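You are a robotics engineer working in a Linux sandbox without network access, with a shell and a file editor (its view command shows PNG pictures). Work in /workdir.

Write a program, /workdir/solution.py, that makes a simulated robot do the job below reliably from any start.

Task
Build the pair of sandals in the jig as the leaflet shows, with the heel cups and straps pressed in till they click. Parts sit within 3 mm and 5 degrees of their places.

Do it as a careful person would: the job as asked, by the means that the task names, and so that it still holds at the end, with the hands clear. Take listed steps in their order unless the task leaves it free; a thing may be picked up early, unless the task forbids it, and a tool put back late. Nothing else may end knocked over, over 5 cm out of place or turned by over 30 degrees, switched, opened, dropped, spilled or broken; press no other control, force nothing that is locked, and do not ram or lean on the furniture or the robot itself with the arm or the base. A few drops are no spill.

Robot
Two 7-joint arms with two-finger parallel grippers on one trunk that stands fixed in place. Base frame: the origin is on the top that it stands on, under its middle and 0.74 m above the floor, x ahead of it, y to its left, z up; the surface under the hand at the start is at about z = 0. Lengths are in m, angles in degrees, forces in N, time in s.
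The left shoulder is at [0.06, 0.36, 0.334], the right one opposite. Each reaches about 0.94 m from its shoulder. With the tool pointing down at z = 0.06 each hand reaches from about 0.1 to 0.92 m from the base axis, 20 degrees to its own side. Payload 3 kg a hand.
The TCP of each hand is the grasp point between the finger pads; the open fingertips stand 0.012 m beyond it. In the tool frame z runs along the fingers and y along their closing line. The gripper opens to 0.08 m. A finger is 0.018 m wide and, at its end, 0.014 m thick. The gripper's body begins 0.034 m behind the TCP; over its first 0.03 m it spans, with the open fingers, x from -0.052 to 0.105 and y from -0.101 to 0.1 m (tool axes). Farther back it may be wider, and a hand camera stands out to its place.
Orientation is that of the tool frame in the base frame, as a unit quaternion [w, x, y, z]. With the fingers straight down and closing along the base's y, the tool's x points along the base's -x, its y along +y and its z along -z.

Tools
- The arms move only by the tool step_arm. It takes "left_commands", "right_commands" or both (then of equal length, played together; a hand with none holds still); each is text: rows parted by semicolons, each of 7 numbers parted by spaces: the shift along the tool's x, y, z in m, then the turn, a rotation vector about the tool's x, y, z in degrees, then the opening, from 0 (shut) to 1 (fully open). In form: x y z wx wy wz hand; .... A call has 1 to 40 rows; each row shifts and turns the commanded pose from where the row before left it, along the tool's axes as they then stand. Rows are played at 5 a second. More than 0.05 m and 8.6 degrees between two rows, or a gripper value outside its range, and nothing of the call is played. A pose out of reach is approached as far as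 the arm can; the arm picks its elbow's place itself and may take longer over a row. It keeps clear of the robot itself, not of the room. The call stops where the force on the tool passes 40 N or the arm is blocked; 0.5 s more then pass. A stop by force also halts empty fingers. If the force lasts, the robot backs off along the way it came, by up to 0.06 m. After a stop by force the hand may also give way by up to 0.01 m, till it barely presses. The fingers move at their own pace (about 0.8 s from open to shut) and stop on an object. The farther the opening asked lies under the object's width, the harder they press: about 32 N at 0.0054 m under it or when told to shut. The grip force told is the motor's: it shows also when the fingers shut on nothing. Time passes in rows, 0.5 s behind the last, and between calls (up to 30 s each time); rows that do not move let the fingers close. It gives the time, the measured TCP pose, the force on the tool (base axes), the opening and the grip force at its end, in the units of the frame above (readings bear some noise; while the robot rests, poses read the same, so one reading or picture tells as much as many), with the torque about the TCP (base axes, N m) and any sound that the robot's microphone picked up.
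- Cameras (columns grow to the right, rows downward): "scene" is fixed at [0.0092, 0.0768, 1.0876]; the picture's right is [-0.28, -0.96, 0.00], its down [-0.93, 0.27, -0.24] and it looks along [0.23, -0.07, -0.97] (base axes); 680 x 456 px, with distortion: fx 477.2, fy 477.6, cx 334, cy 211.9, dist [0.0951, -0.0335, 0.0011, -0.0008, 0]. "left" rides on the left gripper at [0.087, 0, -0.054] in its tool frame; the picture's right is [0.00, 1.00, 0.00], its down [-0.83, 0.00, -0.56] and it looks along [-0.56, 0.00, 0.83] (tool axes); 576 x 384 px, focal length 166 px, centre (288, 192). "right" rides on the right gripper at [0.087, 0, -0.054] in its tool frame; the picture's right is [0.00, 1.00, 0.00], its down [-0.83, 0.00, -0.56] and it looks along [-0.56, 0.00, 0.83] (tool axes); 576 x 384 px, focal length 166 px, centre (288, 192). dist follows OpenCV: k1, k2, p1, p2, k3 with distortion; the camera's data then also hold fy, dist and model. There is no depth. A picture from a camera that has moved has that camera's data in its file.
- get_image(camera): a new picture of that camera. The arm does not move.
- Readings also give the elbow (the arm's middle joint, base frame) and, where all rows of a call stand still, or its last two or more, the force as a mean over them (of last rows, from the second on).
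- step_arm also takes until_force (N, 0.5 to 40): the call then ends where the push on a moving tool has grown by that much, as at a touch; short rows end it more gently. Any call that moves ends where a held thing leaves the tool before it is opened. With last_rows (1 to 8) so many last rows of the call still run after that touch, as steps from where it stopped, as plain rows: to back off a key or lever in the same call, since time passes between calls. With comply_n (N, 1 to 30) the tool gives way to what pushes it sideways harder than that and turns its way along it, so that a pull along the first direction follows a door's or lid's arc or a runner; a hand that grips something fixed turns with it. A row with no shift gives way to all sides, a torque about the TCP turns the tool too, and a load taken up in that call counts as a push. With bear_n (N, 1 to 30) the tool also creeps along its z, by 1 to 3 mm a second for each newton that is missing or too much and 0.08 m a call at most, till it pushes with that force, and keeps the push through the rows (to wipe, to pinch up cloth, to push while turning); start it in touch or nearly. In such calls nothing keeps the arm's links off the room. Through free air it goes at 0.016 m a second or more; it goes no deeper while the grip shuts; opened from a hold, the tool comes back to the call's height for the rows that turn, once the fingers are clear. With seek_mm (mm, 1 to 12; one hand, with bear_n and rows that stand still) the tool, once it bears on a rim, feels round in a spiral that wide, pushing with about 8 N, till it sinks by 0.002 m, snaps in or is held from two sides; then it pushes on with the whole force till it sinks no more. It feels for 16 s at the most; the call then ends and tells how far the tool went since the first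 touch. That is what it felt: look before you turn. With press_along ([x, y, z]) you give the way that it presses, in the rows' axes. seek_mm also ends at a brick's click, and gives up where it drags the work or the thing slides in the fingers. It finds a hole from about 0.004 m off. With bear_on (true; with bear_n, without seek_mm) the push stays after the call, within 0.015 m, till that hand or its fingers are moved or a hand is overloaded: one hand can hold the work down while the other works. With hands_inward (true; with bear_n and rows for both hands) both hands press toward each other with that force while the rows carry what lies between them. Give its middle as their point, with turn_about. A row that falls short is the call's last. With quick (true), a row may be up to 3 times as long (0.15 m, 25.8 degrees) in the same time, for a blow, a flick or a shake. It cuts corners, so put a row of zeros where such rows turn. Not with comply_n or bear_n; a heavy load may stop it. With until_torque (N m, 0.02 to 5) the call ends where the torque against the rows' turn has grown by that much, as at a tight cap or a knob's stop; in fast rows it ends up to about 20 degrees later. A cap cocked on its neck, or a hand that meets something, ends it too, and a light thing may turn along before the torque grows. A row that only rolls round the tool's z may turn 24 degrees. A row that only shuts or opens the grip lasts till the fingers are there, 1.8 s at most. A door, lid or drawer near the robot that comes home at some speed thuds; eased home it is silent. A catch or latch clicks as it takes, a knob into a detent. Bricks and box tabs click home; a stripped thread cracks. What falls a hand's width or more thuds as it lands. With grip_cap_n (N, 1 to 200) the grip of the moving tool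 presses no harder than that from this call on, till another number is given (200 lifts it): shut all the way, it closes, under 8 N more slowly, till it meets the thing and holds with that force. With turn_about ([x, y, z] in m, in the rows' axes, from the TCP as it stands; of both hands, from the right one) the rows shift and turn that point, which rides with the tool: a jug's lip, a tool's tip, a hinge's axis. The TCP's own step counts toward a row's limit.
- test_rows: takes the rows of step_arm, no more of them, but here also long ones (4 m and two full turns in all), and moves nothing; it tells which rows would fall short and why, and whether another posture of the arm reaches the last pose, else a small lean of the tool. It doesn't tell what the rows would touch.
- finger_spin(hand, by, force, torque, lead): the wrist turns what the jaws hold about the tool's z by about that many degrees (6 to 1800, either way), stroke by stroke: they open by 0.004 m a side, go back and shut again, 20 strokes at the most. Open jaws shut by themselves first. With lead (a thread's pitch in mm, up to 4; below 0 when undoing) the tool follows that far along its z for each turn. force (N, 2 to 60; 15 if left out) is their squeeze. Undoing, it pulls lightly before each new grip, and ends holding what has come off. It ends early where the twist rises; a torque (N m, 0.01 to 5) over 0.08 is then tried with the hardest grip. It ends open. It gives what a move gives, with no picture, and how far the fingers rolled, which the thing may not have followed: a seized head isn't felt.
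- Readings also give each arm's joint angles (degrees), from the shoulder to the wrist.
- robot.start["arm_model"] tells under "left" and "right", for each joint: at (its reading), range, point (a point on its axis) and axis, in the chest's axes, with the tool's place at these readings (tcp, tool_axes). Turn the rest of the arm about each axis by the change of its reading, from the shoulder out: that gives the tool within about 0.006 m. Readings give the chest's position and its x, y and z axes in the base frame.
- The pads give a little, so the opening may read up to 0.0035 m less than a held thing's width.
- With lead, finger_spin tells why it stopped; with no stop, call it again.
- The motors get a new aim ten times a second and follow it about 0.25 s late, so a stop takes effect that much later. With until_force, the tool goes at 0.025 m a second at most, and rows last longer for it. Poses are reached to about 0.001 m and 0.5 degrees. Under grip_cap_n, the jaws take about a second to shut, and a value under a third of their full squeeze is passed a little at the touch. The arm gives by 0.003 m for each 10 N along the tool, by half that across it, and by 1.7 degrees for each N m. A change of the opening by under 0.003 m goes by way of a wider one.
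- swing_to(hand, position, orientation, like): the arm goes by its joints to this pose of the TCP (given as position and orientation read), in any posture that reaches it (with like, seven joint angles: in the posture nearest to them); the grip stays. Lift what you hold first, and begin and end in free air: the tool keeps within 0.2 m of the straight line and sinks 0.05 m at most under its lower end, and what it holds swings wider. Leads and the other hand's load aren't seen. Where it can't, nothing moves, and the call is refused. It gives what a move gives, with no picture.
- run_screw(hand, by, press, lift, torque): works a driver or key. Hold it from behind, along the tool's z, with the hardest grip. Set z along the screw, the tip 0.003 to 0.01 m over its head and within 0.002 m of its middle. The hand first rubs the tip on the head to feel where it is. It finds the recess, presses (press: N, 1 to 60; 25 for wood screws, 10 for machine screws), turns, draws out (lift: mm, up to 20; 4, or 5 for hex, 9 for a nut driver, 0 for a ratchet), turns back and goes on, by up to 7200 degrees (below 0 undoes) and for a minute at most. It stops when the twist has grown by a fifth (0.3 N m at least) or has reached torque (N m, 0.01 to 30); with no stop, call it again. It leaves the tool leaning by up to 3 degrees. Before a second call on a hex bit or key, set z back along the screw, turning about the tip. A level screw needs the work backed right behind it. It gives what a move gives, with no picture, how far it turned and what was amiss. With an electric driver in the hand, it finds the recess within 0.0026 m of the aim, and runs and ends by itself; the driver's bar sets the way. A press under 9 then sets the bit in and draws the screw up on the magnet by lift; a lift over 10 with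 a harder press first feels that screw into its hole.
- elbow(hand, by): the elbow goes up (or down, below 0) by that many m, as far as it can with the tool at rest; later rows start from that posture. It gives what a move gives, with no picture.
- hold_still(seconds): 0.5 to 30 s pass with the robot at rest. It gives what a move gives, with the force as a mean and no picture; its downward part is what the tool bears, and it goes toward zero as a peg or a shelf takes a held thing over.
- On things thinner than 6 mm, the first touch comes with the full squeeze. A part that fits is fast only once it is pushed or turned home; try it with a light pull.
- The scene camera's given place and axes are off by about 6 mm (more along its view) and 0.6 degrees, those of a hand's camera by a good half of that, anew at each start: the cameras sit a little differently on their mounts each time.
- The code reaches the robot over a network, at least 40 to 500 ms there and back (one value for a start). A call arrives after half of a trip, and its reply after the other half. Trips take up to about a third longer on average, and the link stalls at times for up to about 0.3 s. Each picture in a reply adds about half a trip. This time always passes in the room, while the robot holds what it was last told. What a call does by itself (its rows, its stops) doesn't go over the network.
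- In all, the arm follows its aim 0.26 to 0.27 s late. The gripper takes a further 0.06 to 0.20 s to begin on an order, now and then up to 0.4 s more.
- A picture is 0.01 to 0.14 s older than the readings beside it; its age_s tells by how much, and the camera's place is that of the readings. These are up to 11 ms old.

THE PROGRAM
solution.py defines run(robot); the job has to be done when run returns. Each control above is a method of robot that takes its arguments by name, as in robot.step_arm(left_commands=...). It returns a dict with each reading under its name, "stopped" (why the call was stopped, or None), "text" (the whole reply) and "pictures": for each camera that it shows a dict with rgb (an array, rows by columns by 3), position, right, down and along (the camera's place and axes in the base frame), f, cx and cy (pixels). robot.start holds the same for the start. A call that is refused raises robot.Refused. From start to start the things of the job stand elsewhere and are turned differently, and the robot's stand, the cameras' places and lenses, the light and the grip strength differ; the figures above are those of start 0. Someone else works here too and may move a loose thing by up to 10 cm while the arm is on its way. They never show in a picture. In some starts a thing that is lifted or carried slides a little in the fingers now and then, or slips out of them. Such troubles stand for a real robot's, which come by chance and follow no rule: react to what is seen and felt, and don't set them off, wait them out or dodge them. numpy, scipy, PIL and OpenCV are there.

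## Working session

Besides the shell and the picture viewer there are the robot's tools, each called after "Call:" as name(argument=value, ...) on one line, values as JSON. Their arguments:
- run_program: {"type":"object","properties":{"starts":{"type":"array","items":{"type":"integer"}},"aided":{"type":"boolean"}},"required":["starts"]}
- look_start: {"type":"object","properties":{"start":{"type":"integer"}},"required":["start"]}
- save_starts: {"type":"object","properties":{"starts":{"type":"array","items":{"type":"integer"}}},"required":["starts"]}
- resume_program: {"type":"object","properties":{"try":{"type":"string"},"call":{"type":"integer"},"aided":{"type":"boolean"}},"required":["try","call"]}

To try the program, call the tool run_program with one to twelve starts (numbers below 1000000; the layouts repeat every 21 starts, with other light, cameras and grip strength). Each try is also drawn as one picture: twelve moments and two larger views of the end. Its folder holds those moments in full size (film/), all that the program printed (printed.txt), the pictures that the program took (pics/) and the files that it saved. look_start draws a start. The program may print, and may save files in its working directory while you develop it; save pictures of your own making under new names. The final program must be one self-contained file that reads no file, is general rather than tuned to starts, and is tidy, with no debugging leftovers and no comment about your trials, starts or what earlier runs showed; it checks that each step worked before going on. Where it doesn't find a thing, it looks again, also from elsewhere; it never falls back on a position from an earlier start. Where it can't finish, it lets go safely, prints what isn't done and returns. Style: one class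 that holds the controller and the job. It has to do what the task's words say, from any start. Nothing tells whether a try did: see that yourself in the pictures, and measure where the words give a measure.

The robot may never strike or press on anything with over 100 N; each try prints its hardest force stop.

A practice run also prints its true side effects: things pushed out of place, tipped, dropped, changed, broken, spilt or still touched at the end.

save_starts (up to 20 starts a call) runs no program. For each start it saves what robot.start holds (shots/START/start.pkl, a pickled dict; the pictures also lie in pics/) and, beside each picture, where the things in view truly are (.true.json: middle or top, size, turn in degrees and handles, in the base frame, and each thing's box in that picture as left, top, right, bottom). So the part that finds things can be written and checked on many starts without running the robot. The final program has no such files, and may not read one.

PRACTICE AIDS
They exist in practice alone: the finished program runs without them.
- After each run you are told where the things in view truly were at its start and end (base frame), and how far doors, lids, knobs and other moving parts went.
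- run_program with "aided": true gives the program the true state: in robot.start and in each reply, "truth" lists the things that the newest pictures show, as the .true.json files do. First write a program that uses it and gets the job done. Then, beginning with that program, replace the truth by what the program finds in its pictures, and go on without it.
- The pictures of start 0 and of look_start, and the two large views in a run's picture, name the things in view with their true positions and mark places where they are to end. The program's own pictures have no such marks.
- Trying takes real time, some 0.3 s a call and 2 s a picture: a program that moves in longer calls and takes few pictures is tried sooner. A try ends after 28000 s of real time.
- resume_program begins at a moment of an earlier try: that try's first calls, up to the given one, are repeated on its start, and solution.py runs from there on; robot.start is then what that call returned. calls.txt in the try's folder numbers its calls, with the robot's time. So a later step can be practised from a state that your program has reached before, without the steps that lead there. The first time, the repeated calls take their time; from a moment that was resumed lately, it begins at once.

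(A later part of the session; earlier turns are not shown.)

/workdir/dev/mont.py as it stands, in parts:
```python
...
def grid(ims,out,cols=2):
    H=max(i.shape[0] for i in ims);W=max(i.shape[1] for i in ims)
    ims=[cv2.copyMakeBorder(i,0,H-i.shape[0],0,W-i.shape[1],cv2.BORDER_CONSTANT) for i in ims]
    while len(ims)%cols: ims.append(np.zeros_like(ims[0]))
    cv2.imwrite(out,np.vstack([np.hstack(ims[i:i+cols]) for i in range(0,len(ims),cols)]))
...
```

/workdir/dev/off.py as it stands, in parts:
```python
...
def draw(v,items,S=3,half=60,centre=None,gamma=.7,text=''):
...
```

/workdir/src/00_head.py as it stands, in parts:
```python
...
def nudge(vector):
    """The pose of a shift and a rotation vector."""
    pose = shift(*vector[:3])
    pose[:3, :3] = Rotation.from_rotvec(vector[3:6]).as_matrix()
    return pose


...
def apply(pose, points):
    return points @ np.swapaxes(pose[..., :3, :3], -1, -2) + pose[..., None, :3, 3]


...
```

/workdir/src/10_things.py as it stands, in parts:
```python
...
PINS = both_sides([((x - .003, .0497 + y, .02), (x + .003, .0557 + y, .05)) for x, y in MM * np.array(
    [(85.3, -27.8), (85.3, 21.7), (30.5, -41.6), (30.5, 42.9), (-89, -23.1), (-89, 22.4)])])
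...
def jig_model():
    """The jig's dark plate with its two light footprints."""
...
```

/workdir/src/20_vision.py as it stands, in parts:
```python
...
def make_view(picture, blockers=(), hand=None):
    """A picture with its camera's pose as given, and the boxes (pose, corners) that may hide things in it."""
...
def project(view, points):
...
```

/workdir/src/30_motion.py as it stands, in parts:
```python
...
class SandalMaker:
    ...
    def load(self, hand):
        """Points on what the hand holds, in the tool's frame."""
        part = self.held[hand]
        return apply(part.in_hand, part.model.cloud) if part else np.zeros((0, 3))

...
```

```bash
cd /workdir && head -90 runs/015_start2/printed.txt | cut -c1-220
```

```text
   12 c3  jig 0.8596 [ 0.3774 -0.0178  0.0008 -0.0005 -0.0001  0.0039]
   20 c7  jig 0.9391 [ 0.3656 -0.0072  0.0026 -0.0005  0.0002  0.0012]
   79 c38  calibrated [0.8659 0.6769 0.8419 0.7579 0.9135 0.7725 0.9205 0.9383 0.6892 0.8541 0.8422 0.9014] [ 0.3677 -0.0096 -0.0014  0.0001 -0.0001 -0.005 ] [ 0.0019  0.0001  0.0047 -0.0033 -0.0005  0.0056] [ 0.0046  0.
  110 c59 f001 fit left outsole 0.7498 doubt 0.3676 moved 552.2 [ 43.  376.2  15.4  -1.3   0.1   0.4]
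  110 c59 f002 fit right outsole 0.8878 doubt 0.3674 moved 565.6 [  46.9 -376.    16.     1.    -0.    -0. ]
  110 c59 f003 fit left midsole 0.6916 doubt 0.2969 moved 446.6 [ 43.5 181.1  16.6   0.2  -0.4   0.1]
  110 c59 f004 fit right midsole 0.787 doubt 0.3369 moved 455.7 [  46.5 -181.1   17.     0.    -0.     0.1]
  110 c59 f005 fit left footbed 0.6815 doubt 0.2667 moved 492.2 [ 42.8 278.5  16.2  -0.2  -0.3   0.1]
  110 c59 f006 fit right footbed 0.8952 doubt 0.3301 moved 504 [  46.6 -278.3   16.4    0.1   -0.1    0. ]
  110 c59 f007 fit left cushion 0.679 doubt 3.08 moved 297 [-116.6  154.9   17.2   -5.9   26.1  -38.6]
  110 c59 f008 fit right cushion 0.6444 doubt 3.004 moved 304.3 [-116.  -157.2   17.8  -35.2    6.7  -82.3]
  110 c59 f009 fit left instep strap 0.6787 doubt 0.6529 moved 639.3 [-48.5 499.    9.4 -38.3  82.4  40.3]
  110 c59 f010 fit right instep strap 0.4205 doubt 0.6838 moved 336.8 [-191.9 -212.4   22.7  104.   -49.    87.8]
  110 c59 f011 fit right instep strap 0.745 doubt 0.4093 moved 326.6 [-196.9 -206.8   10.3  105.9  -36.8  105.3]
  110 c59 f012 fit left toe strap 0.6225 doubt 0.7607 moved 473.8 [-181.1 -402.7   12.   102.9  -19.   135.2]
  110 c59 f013 fit right toe strap 0.5087 doubt 1.362 moved 431.5 [-200.   387.    10.7  135.9    1.1  109.6]
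  110 c59 f014 fit left heel cup 0.7025 doubt 0.6337 moved 539.3 [-157.9  466.3   17.3    0.8    1.4 -115.2]
  110 c59 f015 fit right heel cup 0.7266 doubt 0.6152 moved 237.3 [-204.3 -116.2   17.7   -0.4   -0.3  102.7]
  110 c59  pick plan left 2 98.25 onward 33.48 width 0.05003 tool z [-0.0017 -0.0228 -0.9997]
  146 c63 f016 fit left outsole 0.8764 doubt 0.4109 moved 1.303 [ 43.2 376.2  15.3  -0.6  -0.4   0.1]
  147 c64  align [ 0.2     0.3467 -0.2374] 0.1643
  151 c66  gripped left 0.0508 0.05003 [-0.0001 -0.0004 -0.     -0.0021 -0.0011 -0.0016] [0.1, -0.5, -0.3]
  155 c69 f017 fit left outsole 0.9042 doubt 0.5317 moved 4.319 [ 43.6 378.   79.    0.   -0.3   2.1]
  155 c69  offers 0 None
      c72 step_arm stopped=stopped in row 2 (left hand): the force on the tool changed by as much as was asked; the commanded pose now lies on the row's line, as far along as th heard=None
Trying again: the outsole could not be handed over.
  174 c79 f018 fit left outsole 0.4283 doubt 0.5354 moved 23.2 [-71.  -84.4  31.2  -2.   -7.4 -83.2]
  174 c79 f019 fit left outsole 0.2158 doubt 2.58 moved 340.2 [  27.6 -335.7   21.     3.7    0.5  -10.9]
  174 c79 f020 fit left outsole 0.1504 doubt 1.333 moved 176.8 [  -2.2 -134.6   17.6   -0.9   -0.4   14.9]
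  174 c79 f021 fit left outsole 0.2024 doubt 0.8064 moved 216.4 [ -19.8 -121.2   23.7    1.7   -2.5  170.1]
  174 c79 f022 fit left outsole 0.7748 doubt 0.3042 moved 22.25 [-69.1 -83.9  23.6  -0.4  -1.4 -82. ]
  183 c81 f023 fit left outsole 0.7783 doubt 0.3317 moved 1.544 [-68.9 -82.8  23.   -0.1  -1.8 -82. ]
  183 c81  pick plan right 3 137.1 onward 55.4 width 0.05003 tool z [ 0.0205 -0.0204 -0.9996]
  187 c85 f024 fit left outsole 0.9213 doubt 0.4684 moved 0.8876 [-69.6 -82.4  23.   -0.   -1.8 -82. ]
  189 c86  align [ 0.0294 -0.6771 -0.1769] 0.2698
  190 c87  align [-0.3706  0.5229 -0.1769] 0.2698
  190 c88  align [ 0.2294 -0.2771 -0.3769] 0.2698
  194 c90  gripped right 0.0501 0.05003 [-0.0006  0.0004 -0.0002 -0.0002  0.0039  0.0027] [-0.7, -0.1, -0.1]
  198 c93 f025 fit left outsole 0.9139 doubt 0.3621 moved 4.473 [-67.8 -84.2  87.2   0.4  -2.  -80. ]
  205 c99 f026 fit left outsole 0.8706 doubt 0.3065 moved 0.9966 [-0.2 52.1 68.   0.9 -0.1  0. ]
  207 c100  align [-0.3     0.1273 -0.319 ] 0.1229
  207 c102 f027 fit left outsole 0.8557 doubt 0.3575 moved 0.8666 [ 0.4 52.5 52.8 -0.3 -0.1  0. ]
      c103 step_arm stopped=stopped in row 4 (right hand): the force on the tool changed by as much as was asked; the commanded pose now lies on the row's line, as far along as t heard=None
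  209 c103  lowered stopped in row 4 (right hand): the force on the tool changed by as much as was asked; the commanded pose now lies on the row's line, as far along as the tool got 28.36 [-0.6, -0.2, 0.5]               
  218 c111 f028 fit left outsole 0.8187 doubt 0.2706 moved 1.292 [-0.3 52.9 60.2 -1.6 -0.2  0.2]
  220 c112  align [-0.0999  0.5584  0.0843] 0.2038
  221 c113  align [ 0.4001 -0.5416 -0.0157] 0.2848
  222 c114  align [ 0.5001 -0.5416 -0.0157] 0.2848
  222 c116 f029 fit left outsole 0.8497 doubt 0.2635 moved 0.1974 [-0.3 53.3 53.  -0.3 -0.   0.2]
  224 c117  align [ 0.323  -0.5744  0.0026] 0.37
  224 c118  align [-0.277   0.5256  0.4026] 0.37
  225 c119  align [-0.377   0.3256 -0.5974] 0.276
  225 c121 f030 fit left outsole 0.8435 doubt 0.2746 moved 0.2763 [ 0.2 52.3 53.6 -0.4 -0.   0.2]
  227 c122  align [-0.0968  0.0769 -0.0785] 0.312
      c123 step_arm stopped=stopped in row 4 (right hand): the force on the tool changed by as much as was asked; the commanded pose now lies on the row's line, as far along as t heard=None
  228 c123  lowered stopped in row 4 (right hand): the force on the tool changed by as much as was asked; the commanded pose now lies on the row's line, as far along as the tool got 28.05 [-0.2, -0.7, 0.0]               
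  241 c132 f031 fit left outsole 0.8687 doubt 0.3056 moved 2.215 [ 0.2 52.4 60.6  1.9  0.1  0.1]
  242 c133  align [-0.3097  0.2034  0.4126] 0.1512
  243 c134  align [-0.0097 -0.1966 -0.4874] 0.1768
  244 c135  align [-0.0097 -0.0966 -0.4874] 0.1011
  244 c137 f032 fit left outsole 0.8506 doubt 0.3375 moved 0.5481 [ 0.2 53.1 53.3  0.5 -0.1 -0. ]
      c138 step_arm stopped=stopped in row 4 (right hand): the force on the tool changed by as much as was asked; the commanded pose now lies on the row's line, as far along as t heard=None
  246 c138  lowered stopped in row 4 (right hand): the force on the tool changed by as much as was asked; the commanded pose now lies on the row's line, as far along as the tool got 29.05 [0.1, -0.4, 0.7]                
Trying again: the right arm did not get where it was sent (None).
  252 c142  offers 0 None
      c144 swing_to stopped=stopped (right hand): the force on the tool passed its limit at 40 N (the readings are from after the stop); the commanded pose is now the measured on heard=None
Trying again: the right arm did not get where it was sent (stopped (right hand): the force on the tool passed its limit at 40 N (the readings are from after the stop); the commanded pose is now the measured one).
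  258 c145  offers 0 None
Trying again: the right arm did not get where it was sent (None).
  261 c147  offers 0 None
      c149 step_arm stopped=stopped in row 2 (right hand): the force on the tool changed by as much as was asked; the commanded pose now lies on the row's line, as far along as t heard=None
Trying again: the outsole could not be handed over.
  279 c158 f033 fit left outsole 0.4856 doubt 0.5435 moved 13.02 [-73.6 -60.3  40.3  -6.5   7.4 -68.7]
  279 c158 f034 fit left outsole 0.1159 doubt 0.9118 moved 150.5 [   1.  -112.9   20.2   -1.3    2.6   -2.5]
  279 c158 f035 fit left outsole 0.1027 doubt 3.421 moved 372.1 [ 228.5 -109.    17.8   -1.2    0.7   -9.6]
  279 c158 f036 fit left outsole 0.2154 doubt 0.7303 moved 253.8 [ -12.  -122.    20.8    4.8   -1.7  163.4]
  279 c158 f037 fit left outsole 0.07357 doubt 5.108 moved 381 [ 239.1 -114.1    2.9    0.1    1.5  -14.4]
  279 c158 f038 fit left outsole 0.05337 doubt 7.153 moved 420.6 [ 224.9   90.4    2.6   -0.4   -0.  -130.4]
  279 c158 f039 fit left outsole 0.8433 doubt 0.315 moved 25.29 [-72.4 -59.3  34.9  -4.6  13.2 -66.3]
  287 c160 f040 fit left outsole 0.8981 doubt 0.2905 moved 0.1823 [-72.3 -59.2  34.9  -4.7  13.2 -66.3]
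  287 c160  pick plan left 2 127.5 onward 33.48 width 0.05003 tool z [-0.2221  0.0559 -0.9734]
  295 c164 f041 fit left outsole 0.9004 doubt 0.3739 moved 1.547 [-72.4 -58.8  34.   -4.8  12.8 -66.1]
  296 c165  align [-0.2725  0.0455  0.1745] 0.2519
      c166 step_arm stopped=stopped in row 8 (left hand): the force on the tool changed by as much as was asked; the commanded pose now lies on the row's line, as far along as th heard=None
Trying again: the fingers met something on their way to the outsole.
  316 c175 f042 fit left outsole 0.7736 doubt 0.3707 moved 2.743 [-72.1 -59.9  35.2  -4.6  13.6 -66.1]
  316 c175  pick plan right 3 154.2 onward 55.4 width 0.05003 tool z [-0.227   0.0606 -0.972 ]
  321 c179 f043 fit left outsole 0.9271 doubt 0.4333 moved 1.641 [-72.7 -58.8  34.9  -4.3  13.2 -66.3]
  323 c180  align [ 0.3957 -0.4314  0.0746] 0.3014
  324 c181  align [ 0.0957 -0.2314 -0.0254] 0.2035
```

View /workdir/runs/015_start2/film.png

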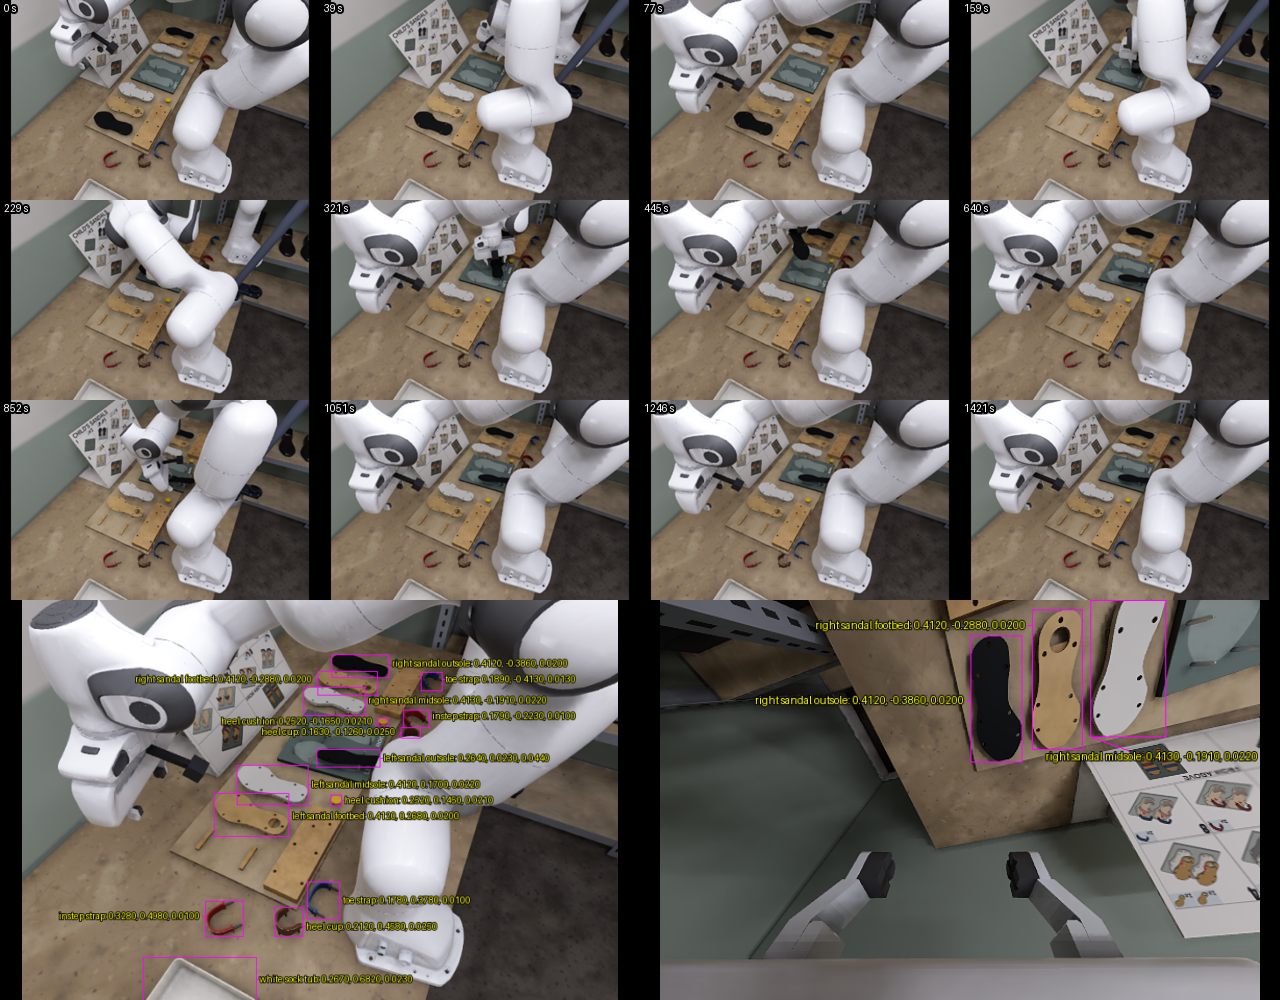

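```bash
cd /workdir && ls runs/015_start2 | head -20; ls runs/015_start2/pics | sed -n 1,200p | tr '\n' ' ' | cut -c1-2500; echo; sed -n 95,125p runs/015_start2/calls.txt | cut -c1-260; cat dev/mont.py
```

```text
calls.txt
f001.jpg
f002.jpg
f003.jpg
f004.jpg
f005.jpg
f006.jpg
f007.jpg
f008.jpg
f009.jpg
f010.jpg
f010.pkl
f011.jpg
f012.jpg
f013.jpg
f013.pkl
f014.jpg
f015.jpg
f016.jpg
f017.jpg
000_left.json 000_left.png 000_right.json 000_right.png 000_scene.json 000_scene.png 004_scene.json 004_scene.png 009_left.json 009_left.png 012_left.json 012_left.png 014_left.json 014_left.png 017_left.json 017_left.png 019_left.json 019_left.png 023_left.json 023_left.png 031_right.json 031_right.png 034_right.json 034_right.png 037_right.json 037_right.png 041_right.json 041_right.png 044_right.json 044_right.png 046_right.json 046_right.png 052_left.json 052_left.png 054_left.json 054_left.png 057_left.json 057_left.png 059_left.json 059_left.png 062_left.json 062_left.png 066_right.json 066_right.png 068_right.json 068_right.png 070_right.json 070_right.png 073_right.json 073_right.png 075_right.json 075_right.png 080_left.json 080_left.png 087_left.json 087_left.png 097_right.json 097_right.png 099_right.json 099_right.png 102_right.json 102_right.png 106_right.json 106_right.png 115_right.json 115_right.png 120_left.json 120_left.png 121_left.json 121_left.png 122_right.json 122_right.png 124_left.json 124_left.png 125_right.json 125_right.png 133_left.json 133_left.png 134_left.json 134_left.png 135_right.json 135_right.png 139_left.json 139_left.png 140_right.json 140_right.png 144_left.json 144_left.png 145_right.json 145_right.png 155_left.json 155_left.png 156_left.json 156_left.png 157_right.json 157_right.png 162_left.json 162_left.png 163_right.json 163_right.png 184_right.json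 184_right.png 186_right.json 186_right.png 189_right.json 189_right.png 193_left.json 193_left.png 201_right.json 201_right.png 205_right.json 205_right.png 210_right.json 210_right.png 217_right.json 217_right.png 219_right.json 219_right.png 225_left.json 225_left.png 231_left.json 231_left.png 241_right.json 241_right.png 246_right.json 246_right.png 253_left.json 253_left.png 260_left.json 260_left.png 271_right.json 271_right.png 274_right.json 274_right.png 278_right.json 278_right.png 284_right.json 284_right.png 293_left.json 293_left.png 294_left.json 294_left.png 295_right.json 295_right.png 299_left.json 299_left.png 300_right.json 300_right.png 313_left.json 313_left.png 315_left.json 315_left.png 317_left.json 317_left.png 322_left.json 322_left.png 324_left.json 324_left.png 326_left.json 326_left.png 328_left.json 328_left.png 330_left.json 330_left.png 332_left.json 332_left.png 335_right.json 335_right.png 338_right.json 338_right.png 340_right.json 340_right.png 342_right.json 342_right.png 345_right.json 345_right.png 349_left.json 349_left.png 351

95 202.4 s swing_to
96 204.7 s swing_to
97 204.9 s get_image
98 205.1 s get_image
99 205.3 s get_image
100 206.6 s swing_to
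101 206.7 s get_image
102 206.9 s get_image
103 208.6 s step_arm
104 209.8 s step_arm
105 213.4 s swing_to
106 215.3 s swing_to
107 217.1 s swing_to
108 218.4 s swing_to
109 218.6 s get_image
110 218.8 s get_image
111 219.0 s get_image
112 220.2 s swing_to
113 221.1 s swing_to
114 221.9 s swing_to
115 222.1 s get_image
116 222.3 s get_image
117 223.5 s swing_to
118 224.3 s swing_to
119 225.2 s swing_to
120 225.3 s get_image
121 225.5 s get_image
122 226.7 s swing_to
123 228.1 s step_arm
124 229.4 s step_arm
125 232.7 s swing_to
import sys,pickle,cv2,numpy as np
def load(f):
    if f.endswith('.pkl'):
        d=pickle.load(open(f,'rb')); return (d['pic'] if 'pic' in d else d['view'])['rgb'][...,::-1].copy()
    return cv2.imread(f)
def grid(ims,out,cols=2):
    H=max(i.shape[0] for i in ims);W=max(i.shape[1] for i in ims)
    ims=[cv2.copyMakeBorder(i,0,H-i.shape[0],0,W-i.shape[1],cv2.BORDER_CONSTANT) for i in ims]
    while len(ims)%cols: ims.append(np.zeros_like(ims[0]))
    cv2.imwrite(out,np.vstack([np.hstack(ims[i:i+cols]) for i in range(0,len(ims),cols)]))
def mont(fs,out,cols=2,scale=1.0,crop=None):
    ims=[]
    for f in fs:
        im=load(f)
        if crop: im=im[crop[1]:crop[3],crop[0]:crop[2]]
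        im=cv2.resize(im,None,fx=scale,fy=scale,interpolation=cv2.INTER_CUBIC)
        cv2.putText(im,f.split('/')[-1][:-4],(4,16),0,0.55,(0,255,255),1)
        ims.append(im)
    grid(ims,out,cols)
if __name__=='__main__':
    a=sys.argv
    crop=None
    if a[4].startswith('c='): crop=[int(v) for v in a.pop(4)[2:].split(',')]
    mont(a[4:],a[1],int(a[2]),float(a[3]),crop)
```

```bash
cd /workdir && sed -n 90,200p runs/015_start2/printed.txt | grep -v align | cut -c1-200 | head -70; python3 - <<'E'
import json,glob
d=json.load(open(glob.glob('shots/2/pics/*scene.true.json')[0]))
print(json.dumps(d)[:1800])
E
```

```text
      c182 step_arm stopped=stopped in row 8 (right hand): the force on the tool changed by as much as was asked; the commanded pose now lies on the row's line, as far along as t heard=None
Trying again: the fingers met something on their way to the outsole.
  335 c188 f044 fit left outsole 0.7034 doubt 0.2788 moved 1.935 [-72.5 -59.5  35.2  -6.1  14.4 -66.1]
  335 c188  pick plan left 6 157.2 onward 33.99 width 0.05604 tool z [-0.2507  0.0461 -0.967 ]
  346 c193 f045 fit left outsole 0.8893 doubt 0.4608 moved 2.604 [-72.2 -59.5  33.9  -5.1  13.  -66.1]
  351 c196  gripped left 0.0551 0.05604 [ 0.     -0.0005  0.0008  0.0032  0.0023  0.001 ] [0.5, -0.6, -0.9]
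  355 c199 f046 fit left outsole 0.7911 doubt 0.8499 moved 1.326 [-71.  -59.5  98.3  -4.1  12.7 -66.5]
  355 c199  offers 0 None
      c202 step_arm stopped=stopped in row 15 (left hand): the force on the tool changed by as much as was asked; the commanded pose now lies on the row's line, as far along as t heard=None
Trying again: the outsole could not be handed over.
  380 c212 f047 fit left outsole 0.7761 doubt 0.3896 moved 7.78 [-223.2  -41.1   11.2   10.6    3.8 -168.5]
  380 c212  pick plan left 2 198.7 onward 33.48 width 0.05003 tool z [ 0.1204  0.0561 -0.9911]
  393 c219 f048 fit left outsole 0.906 doubt 0.3685 moved 2.085 [-222.7  -41.5   10.4   10.     2.3 -168.4]
  398 c222  gripped left 0.0507 0.05003 [ 0.0005  0.0003  0.0006 -0.0005 -0.0029  0.0005] [1.4, 0.4, -0.4]
  402 c225 f049 fit left outsole 0.8869 doubt 0.5273 moved 4.603 [-223.   -43.3   74.7   10.2    0.5 -166.9]
  402 c225  offers 0 None
      c228 step_arm stopped=stopped in row 15 (left hand): the force on the tool changed by as much as was asked; the commanded pose now lies on the row's line, as far along as t heard=None
Trying again: the outsole could not be handed over.
  428 c238 f050 fit left outsole 0.7107 doubt 0.4113 moved 7.052 [-208.5    0.6   12.    12.7   -5.3 -132.7]
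  428 c238  pick plan right 6 202.3 onward 37.05 width 0.05604 tool z [ 0.1887  0.0016 -0.982 ]
  433 c242 f051 fit left outsole 0.8865 doubt 0.4799 moved 2.226 [-208.9    0.6   11.6   11.    -4.1 -132.6]
  438 c245  gripped right 0.0554 0.05604 [ 0.0003 -0.0006 -0.0001 -0.0026 -0.0009  0.0012] [-0.5, -0.5, 3.5]
  442 c248 f052 fit left outsole 0.836 doubt 0.6021 moved 1.511 [-208.2    0.4   75.8   10.6   -3.7 -132.2]
  458 c258 f053 fit left outsole 0.6945 doubt 0.4422 moved 2.398 [-1.2 52.5 69.4 -1.3  0.   0.2]
  461 c263 f054 fit left outsole 0.6592 doubt 0.5249 moved 1.301 [ 0.2 52.6 53.  -0.5 -0.2 -0.4]
Trying again: the outsole has turned in the fingers.
  464 c264  offers 0 None
Trying again: the right arm did not get where it was sent (None).
  467 c266  offers 0 None
      c269 step_arm stopped=stopped in row 3 (right hand): the force on the tool changed by as much as was asked; the commanded pose now lies on the row's line, as far along as t heard=None
Trying again: the outsole could not be handed over.
  484 c277 f055 fit left outsole 0.3937 doubt 0.5821 moved 15.98 [-106.8   34.5   38.2    6.8    3.9    9.3]
  484 c277 f056 fit left outsole 0.2403 doubt 0.8503 moved 30.8 [-113.5   22.7   20.8    2.2    1.8   15.4]
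  484 c277 f057 fit left outsole 0.234 doubt 0.885 moved 204 [-123.5   27.9   18.8    1.6   -3.9 -178.9]
  484 c277 f058 fit left outsole 0.5327 doubt 0.4149 moved 23.02 [-103.6   34.4   37.5   13.     6.9    8.8]
  493 c279 f059 fit left outsole 0.4779 doubt 0.3398 moved 23.52 [-104.    34.8   39.    14.8    8.     7.7]
  493 c279 f060 fit left outsole 0.2226 doubt 1.046 moved 34.7 [-121.2   18.4   20.9   -0.4    1.1   13.2]
  493 c279 f061 fit left outsole 0.2348 doubt 0.9465 moved 40.3 [-125.5   18.8   22.1    1.6    0.6   17.3]
  493 c279 f062 fit left outsole 0.3309 doubt 0.6893 moved 12.48 [-111.3   33.3   39.8    8.1    1.4   10.2]
  504 c283 f063 fit left outsole 0.4329 doubt 0.3907 moved 17.87 [-103.8   33.5   42.1   15.9    5.4    7. ]
  504 c283 f064 fit left outsole 0.1175 doubt 3.785 moved 272.2 [ 30.8 262.6  17.9  -2.3   0.4   4.7]
  504 c283 f065 fit left outsole 0.1116 doubt 2.55 moved 216.1 [ 45.1 170.1  14.   -1.4  -1.3  -0.5]
  504 c283 f066 fit left outsole 0.2247 doubt 1.123 moved 201.1 [-121.3   32.9   21.7   -0.3   -0.3  178.5]
  504 c283 f067 fit left outsole 0.2309 doubt 4.22 moved 189.3 [-182.4   97.    -2.     1.9   -0.7  -87.6]
  504 c283 f068 fit left outsole 0.06099 doubt 12.92 moved 532.4 [236.9 116.7   1.3  -0.2   0.4 162.2]
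  504 c283 f069 fit left outsole 0.279 doubt 0.8332 moved 14.21 [-108.3   34.5   37.6    2.     1.1   11.5]
  539 c305 f070 fit left outsole 0.3485 doubt 0.9261 moved 450.1 [  50.6 -381.9   10.9    0.8    5.5    2.7]
  539 c305 f071 fit left outsole 0.2433 doubt 2.022 moved 486.9 [  72.3 -392.1   15.5   -0.     0.6  -10.7]
  539 c305 f072 fit left outsole 0.3682 doubt 0.8768 moved 450.1 [  50.6 -381.8   10.4    1.1    5.     2.6]
  539 c305 f073 fit left outsole 0.3439 doubt 0.8529 moved 202.6 [-121.4   25.5   18.4    6.3    2.  -177. ]
  539 c305 f074 fit left outsole 0.07344 doubt 4.169 moved 745.4 [ 229.8 -554.4    3.5    0.5   -0.1  -57.2]
  539 c305 f075 fit left outsole 0.4202 doubt 0.7125 moved 20.49 [-104.    33.6   32.5    3.     4.    10. ]
  539 c305 f076 fit left outsole 0.2917 doubt 2.349 moved 449.7 [  46.9 -386.5   36.4   -0.6   -0.3    3.8]
  580 c327 f077 fit left outsole 0.2987 doubt 0.856 moved 449.5 [  50.3 -381.2   13.7    2.     2.8    2.3]
  580 c327 f078 fit left outsole 0.259 doubt 1.161 moved 36.7 [-122.6   20.2   16.4   -0.6   -0.7   10.6]
  580 c327 f079 fit left outsole 0.3675 doubt 0.9943 moved 559.9 [  46.2 -385.    16.2   -0.2   -0.5  174.9]
  580 c327 f080 fit left outsole 0.1935 doubt 0.9014 moved 44.01 [-126.    28.8   20.     1.2    0.4   23.4]
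  580 c327 f081 fit left outsole 0.09387 doubt 6.651 moved 381.2 [173.7 198.4   4.6  -0.5  -0.4  74.8]
  580 c327 f082 fit left outsole 0.3503 doubt 0.7236 moved 19.63 [-103.9   34.5   33.4   -1.8    4.3    9.1]
  580 c327 f083 fit left outsole 0.207 doubt 1.097 moved 478.7 [  67.  -395.5   39.5    0.4   -0.    -5. ]
  625 c349 f084 fit left outsole 0.4576 doubt 0.6989 moved 466.2 [  46.3 -384.5   16.9   -1.     0.5   -7.8]
  625 c349 f085 fit left outsole 0.2766 doubt 0.9284 moved 34.51 [-118.2   21.    20.5    0.6   -2.3   12.2]
  625 c349 f086 fit left outsole 0.4248 doubt 0.6085 moved 441.1 [  46.8 -378.6   17.7    1.3    0.6    7.6]
  625 c349 f087 fit left outsole 0.2385 doubt 1.271 moved 40.12 [-120.7   20.5   17.9    1.2   -0.1   17.3]
  625 c349 f088 fit left outsole 0.08463 doubt 2.182 moved 468.5 [ 251.7 -245.9    1.9    0.6    1.2   -4.8]
  625 c349 f089 fit left outsole 0.382 doubt 0.5794 moved 20.43 [-105.3   33.8   34.4    2.6    5.7    8.5]
  625 c349 f090 fit left outsole 0.2946 doubt 0.8765 moved 463.6 [  47.1 -394.3   35.7    4.9    0.3   -0.3]
Trying again: a outsole is not to be found.
  669 c372 f091 fit left outsole 0.3065 doubt 0.7257 moved 440.3 [  47.7 -377.9   14.6    0.8    1.6    5.5]
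  669 c372 f092 fit left outsole 0.2735 doubt 0.9887 moved 475.3 [  69.4 -387.6   15.5    0.1   -1.    -6.5]
{"time_s": 0.0, "things": [{"name": "left sandal outsole", "centre": [0.412, 0.365, 0.02], "size": [0.185, 0.079, 0.006], "yaw": 0.0, "tilt": 0, "foot_top_z": [0.017, 0.023], "box": [189, 253, 278, 309]}, {"name": "left sandal midsole", "centre": [0.412, 0.17, 0.022], "size": [0.185, 0.079, 0.009], "yaw": 0.0, "tilt": 0, "foot_top_z": [0.017, 0.026], "box": [245, 188, 326, 233]}, {"name": "left sandal footbed", "centre": [0.412, 0.268, 0.02], "size": [0.185, 0.079, 0.005], "yaw": 0.0, "tilt": 0, "foot_top_z": [0.017, 0.022], "box": [219, 220, 304, 269]}, {"name": "heel cushion", "centre": [0.252, 0.145, 0.021], "size": [0.026, 0.026, 0.008], "yaw": -90.0, "tilt": 0, "foot_top_z": [0.017, 0.026], "box": [352, 222, 364, 234]}, {"name": "right sandal outsole", "centre": [0.412, -0.386, 0.02], "size": [0.185, 0.079, 0.006], "yaw": 0.0, "tilt": 0, "foot_top_z": [0.017, 0.023], "box": [353, 62, 418, 88]}, {"name": "right sandal midsole", "centre": [0.412, -0.191, 0.022], "size": [0.185, 0.079, 0.009], "yaw": 0.0, "tilt": 0, "foot_top_z": [0.017, 0.026], "box": [321, 99, 391, 131]}, {"name": "right sandal footbed", "centre": [0.412, -0.288, 0.02], "size": [0.185, 0.079, 0.005], "yaw": 0.0, "tilt": 0, "foot_top_z": [0.017, 0.022], "box": [337, 81, 405, 108]}, {"name": "heel cushion", "centre": [0.252, -0.165, 0.021], "size": [0.026, 0.026, 0.008], "yaw": -90.0, "tilt": 0, "foot_top_z": [0.017, 0.026], "box": [406, 134, 417, 143]}, {"name": "heel cup", "centre": [0.212, 0.458, 0.025], "size": [0.04, 0.045, 0.05], "yaw": -114.0, "tilt": 0, "foot_top_z": [0.0, 0.05], "box": [288, 350, 320, 383]}, {"name": "instep strap", "centre": [0.328, 0.498, 0.01], "size": [0.02, 0.06, 0.06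], "yaw": 51.0, "tilt": 90, "foot_top_z": [0.0, 0.02], "box": [209, 343, 252, 383]}, {"name": "toe strap"
```

```bash
cd /workdir && R=runs/015_start2/pics; python3 dev/mont.py v/a.png 2 1.7 c=90,0,490,330 $R/124_left.png $R/125_right.png $R/144_left.png $R/145_right.png; ls runs/; grep -l "outsole" runs/00*/printed.txt runs/01[0-2]*/printed.txt; ls dev
```

```text
002_start1
003_start1
004_start1
005_start1
006_start1
007_start8
008_start8
009_start8
010_start8
011_start8
012_start8
013_start19
013_start6
013_start9
014_start0
014_start13
014_start17
014_start4
015_start2
runs/003_start1/printed.txt
a1.py
base.py
c1.py
cal1r.npy
crop.py
e1.py
e2.py
e3.py
e4.py
geo.py
guard.py
k1.py
kin.py
layouts.py
log.py
m1.py
m2.py
m2b.py
m3.py
m4.py
m5.py
m6.py
mk.sh
mock.py
mont.py
off.py
outl.npz
p1.py
p2.py
p3.py
p4.py
proto.py
shapefit.py
shapes.pkl
```

View /workdir/v/a.png

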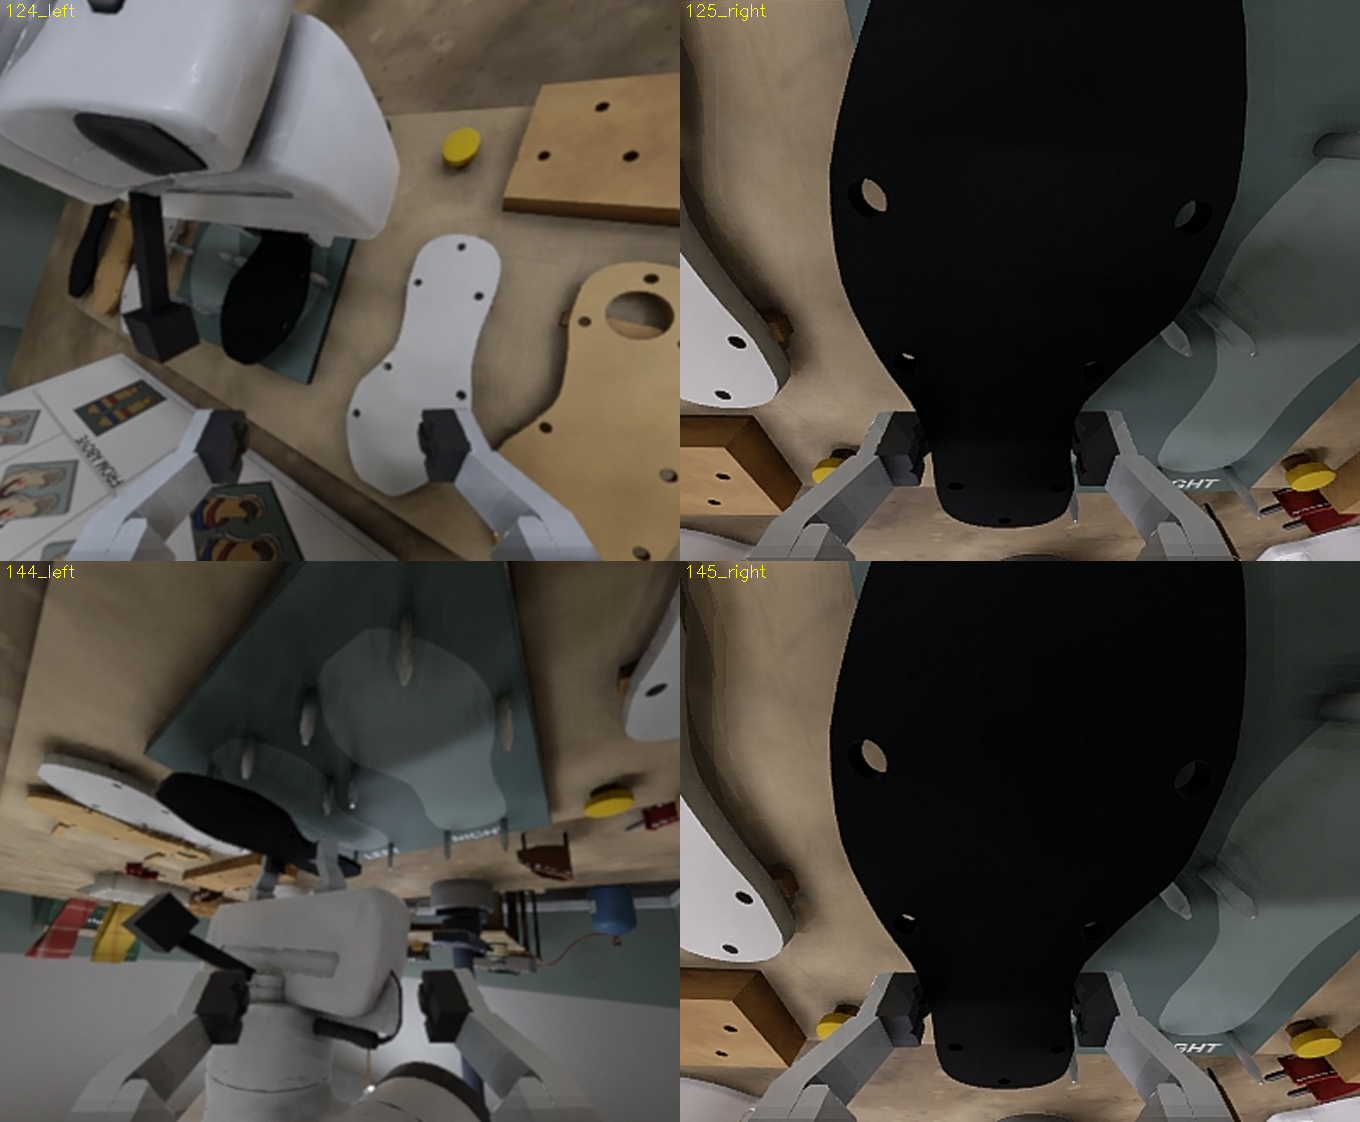

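```bash
cd /workdir && sed -n 3p runs/015_start2/printed.txt; cat runs/015_start2/pics/144_left.json; echo; grep -n "def place_sole" -A32 dev/p*.py dev/m*.py | head -60; grep -n -i "sole" runs/003_start1/printed.txt | head -20 | cut -c1-200
```

```text
   79 c38  calibrated [0.8659 0.6769 0.8419 0.7579 0.9135 0.7725 0.9205 0.9383 0.6892 0.8541 0.8422 0.9014] [ 0.3677 -0.0096 -0.0014  0.0001 -0.0001 -0.005 ] [ 0.0019  0.0001  0.0047 -0.0033 -0.0005  0.0056] [ 0.0046  0.0006  0.0059 -0.0073  0.0039  0.0027]
{"position": [0.5109, -0.1307, 0.1433], "right": [-0.6096, -0.7874, -0.0918], "down": [-0.2503, 0.0812, 0.9647], "along": [-0.7521, 0.6112, -0.2466], "f": 165.8, "cx": 288.0, "cy": 192.0, "age_s": 0.029}
2:[{'name': 'left sandal outsole', 'centre': [0.412, 0.365, 0.02], 'size': [0.185, 0.079, 0.006], 'yaw': 0.0, 'tilt': 0, 'foot_top_z': [0.017, 0.023]}, {'name': 'left sandal midsole', 'centre': [0.412
```

```bash
cd /workdir && cat >> dev/off.py <<'E'
import json
def pic(f,mount=np.zeros(6)):
    d=json.load(open(f[:-4]+'.json')); d['rgb']=cv2.imread(f)[...,::-1].copy()
    v=make_view(d,(),f.split('_')[-1][:-4]); v.pose=v.given@nudge(np.array(mount)); v.name=f.split('/')[-1][:-4]; return v
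E
cat > /tmp/a1.py <<'E'
exec(open('dev/off.py').read())
M={'left':[0.0019,0.0001,0.0047,-0.0033,-0.0005,0.0056],'right':[0.0046,0.0006,0.0059,-0.0073,0.0039,0.0027]}
jig=nudge(np.array([0.3677,-0.0096,-0.0014,0.0001,-0.0001,-0.005]))
jm=jig_model()
ims=[]
for n in ['144_left','155_left','012_left','034_right']:
    v=pic('runs/015_start2/pics/%s.png'%n,M[n.split('_')[1]])
    c=apply(jig,np.array([[0,0,.03]]))[0]
    S=3; im=draw(v,[(jm,jig)],S,0)
    for pin in PINS:
        m=pin.mean(0)
        for z in (.021,.04,.045,.05):
            q=(project(v,apply(jig,np.array([[m[0],m[1],z]])))[0]+.5)*S-.5
            cv2.circle(im,tuple(np.round(q*16).astype(int)),20,(0,0,255),-1,cv2.LINE_AA,4)
    q=(project(v,c)*S).astype(int); x0=np.clip(q[0]-400,0,im.shape[1]-800); y0=np.clip(q[1]-320,0,im.shape[0]-640)
    ims.append(im[y0:y0+640,x0:x0+800])
grid(ims,'v/a.png',2)
E
python3 /tmp/a1.py; grep -n "soles\|outsole" dev/*.py | cut -c1-150 | head -20
```

```text
(no output)
```

View /workdir/v/a.png

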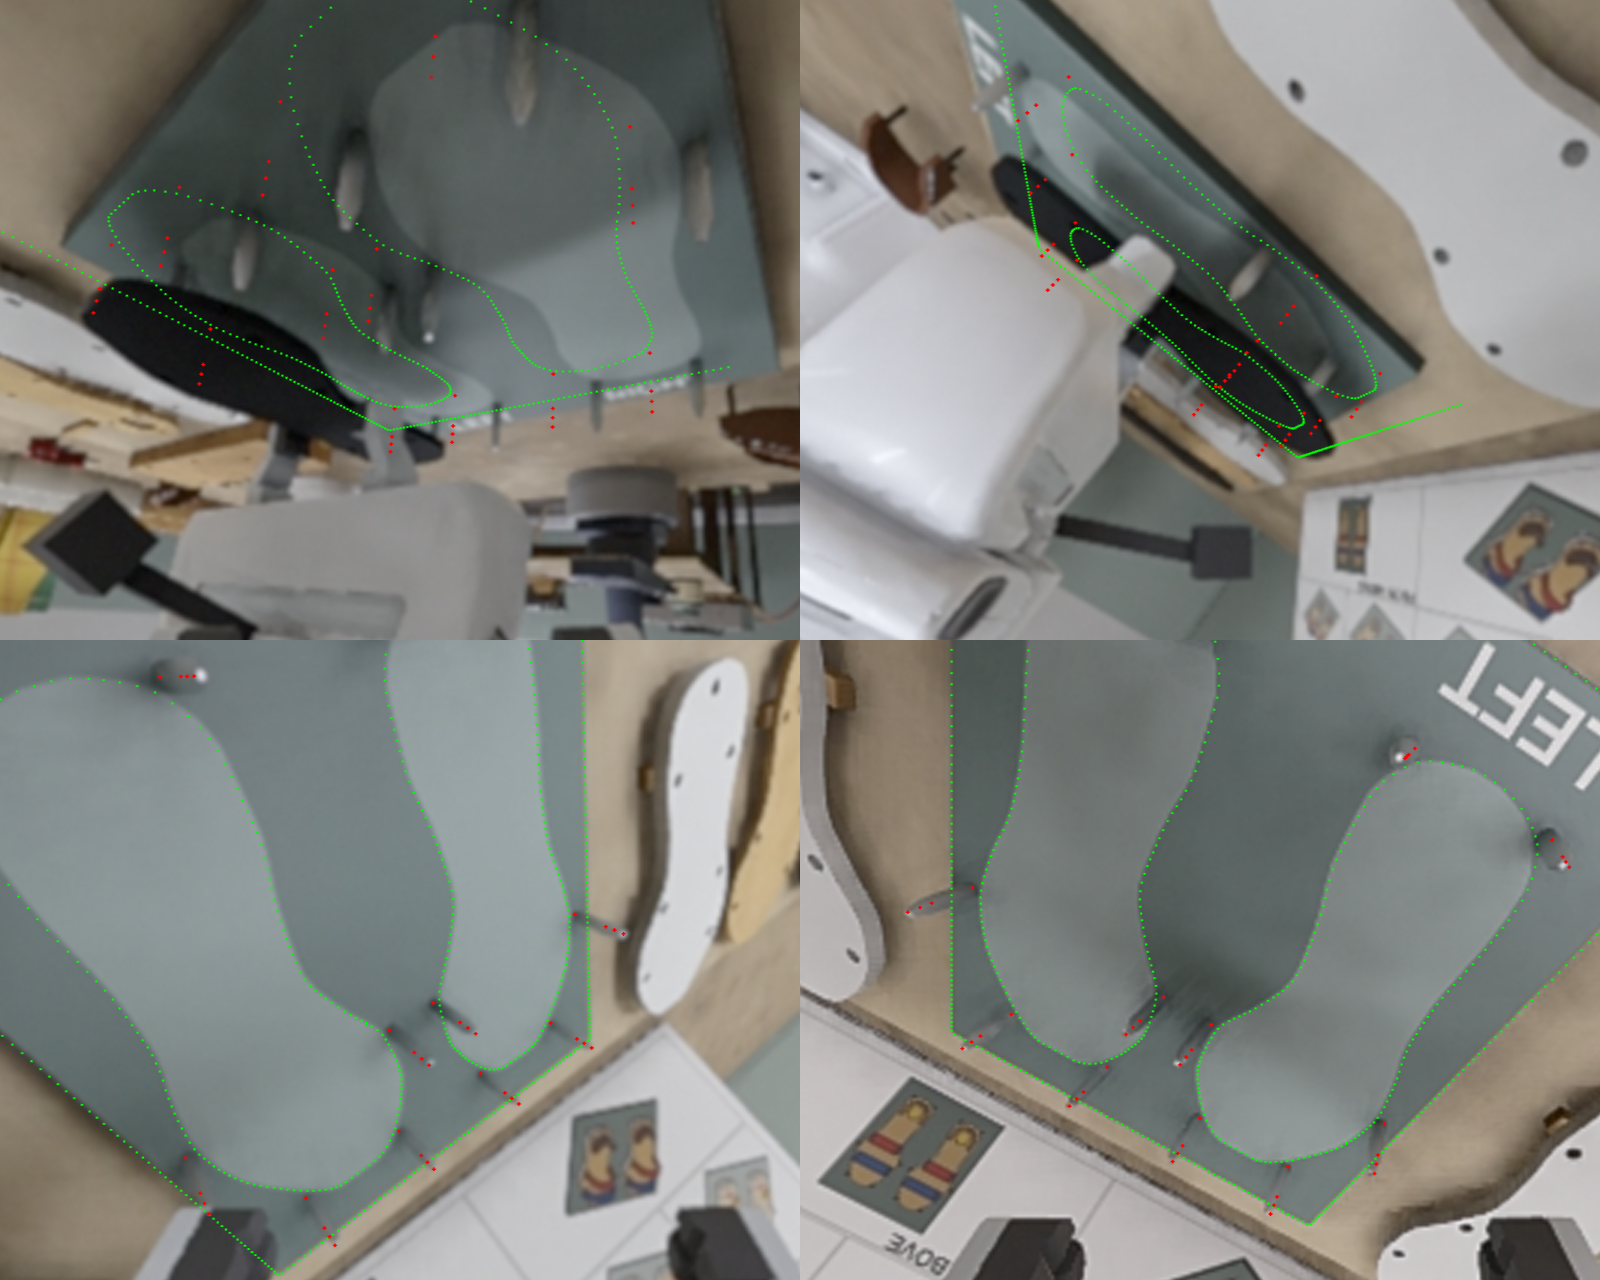

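```bash
cd /workdir && R=runs/015_start2; python3 dev/mont.py v/a.png 2 1.2 $R/f026.jpg $R/f027.jpg $R/f028.jpg $R/f030.jpg $R/f031.jpg $R/f032.jpg; for n in 133 134 139 144 155 156 162; do echo $n; cat $R/pics/${n}_left.json; echo; done; sed -n 120,145p $R/calls.txt | tr '\n' ';'
```

```text
133
{"position": [0.5108, -0.1312, 0.1433], "right": [-0.6113, -0.7861, -0.0911], "down": [-0.2495, 0.0822, 0.9649], "along": [-0.751, 0.6127, -0.2464], "f": 165.8, "cx": 288.0, "cy": 192.0, "age_s": 0.047}
134
{"position": [0.5109, -0.1309, 0.1433], "right": [-0.6104, -0.7868, -0.0916], "down": [-0.25, 0.0815, 0.9648], "along": [-0.7516, 0.6118, -0.2465], "f": 165.8, "cx": 288.0, "cy": 192.0, "age_s": 0.024}
139
{"position": [0.5109, -0.1307, 0.1433], "right": [-0.6096, -0.7873, -0.0919], "down": [-0.2503, 0.0812, 0.9647], "along": [-0.7521, 0.6112, -0.2466], "f": 165.8, "cx": 288.0, "cy": 192.0, "age_s": 0.029}
144
{"position": [0.5109, -0.1307, 0.1433], "right": [-0.6096, -0.7874, -0.0918], "down": [-0.2503, 0.0812, 0.9647], "along": [-0.7521, 0.6112, -0.2466], "f": 165.8, "cx": 288.0, "cy": 192.0, "age_s": 0.029}
155
{"position": [0.3865, 0.2824, 0.1611], "right": [0.7412, 0.4257, -0.519], "down": [0.59, -0.0443, 0.8062], "along": [0.3202, -0.9038, -0.284], "f": 165.8, "cx": 288.0, "cy": 192.0, "age_s": 0.033}
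156
{"position": [0.3865, 0.2823, 0.1611], "right": [0.7404, 0.4253, -0.5203], "down": [0.5911, -0.0438, 0.8054], "along": [0.3198, -0.904, -0.2839], "f": 165.8, "cx": 288.0, "cy": 192.0, "age_s": 0.054}
162
{"position": [0.3867, 0.2822, 0.161], "right": [0.7401, 0.4252, -0.5209], "down": [0.5917, -0.0438, 0.8049], "along": [0.3194, -0.9041, -0.284], "f": 165.8, "cx": 288.0, "cy": 192.0, "age_s": 0.046}
120 225.3 s get_image;121 225.5 s get_image;122 226.7 s swing_to;123 228.1 s step_arm;124 229.4 s step_arm;125 232.7 s swing_to;126 234.6 s swing_to;127 237.2 s swing_to;128 239.4 s swing_to;129 240.7 s swing_to;130 240.9 s get_image;131 241.1 s get_image;132 241.3 s get_image;133 242.5 s swing_to;134 243.4 s swing_to;135 244.2 s swing_to;136 244.4 s get_image;137 244.6 s get_image;138 246.3 s step_arm;139 247.5 s step_arm;140 249.0 s swing_to;141 250.5 s swing_to;142 252.4 s step_arm;143 254.2 s swing_to;144 255.6 s swing_to;145 257.6 s step_arm;
```

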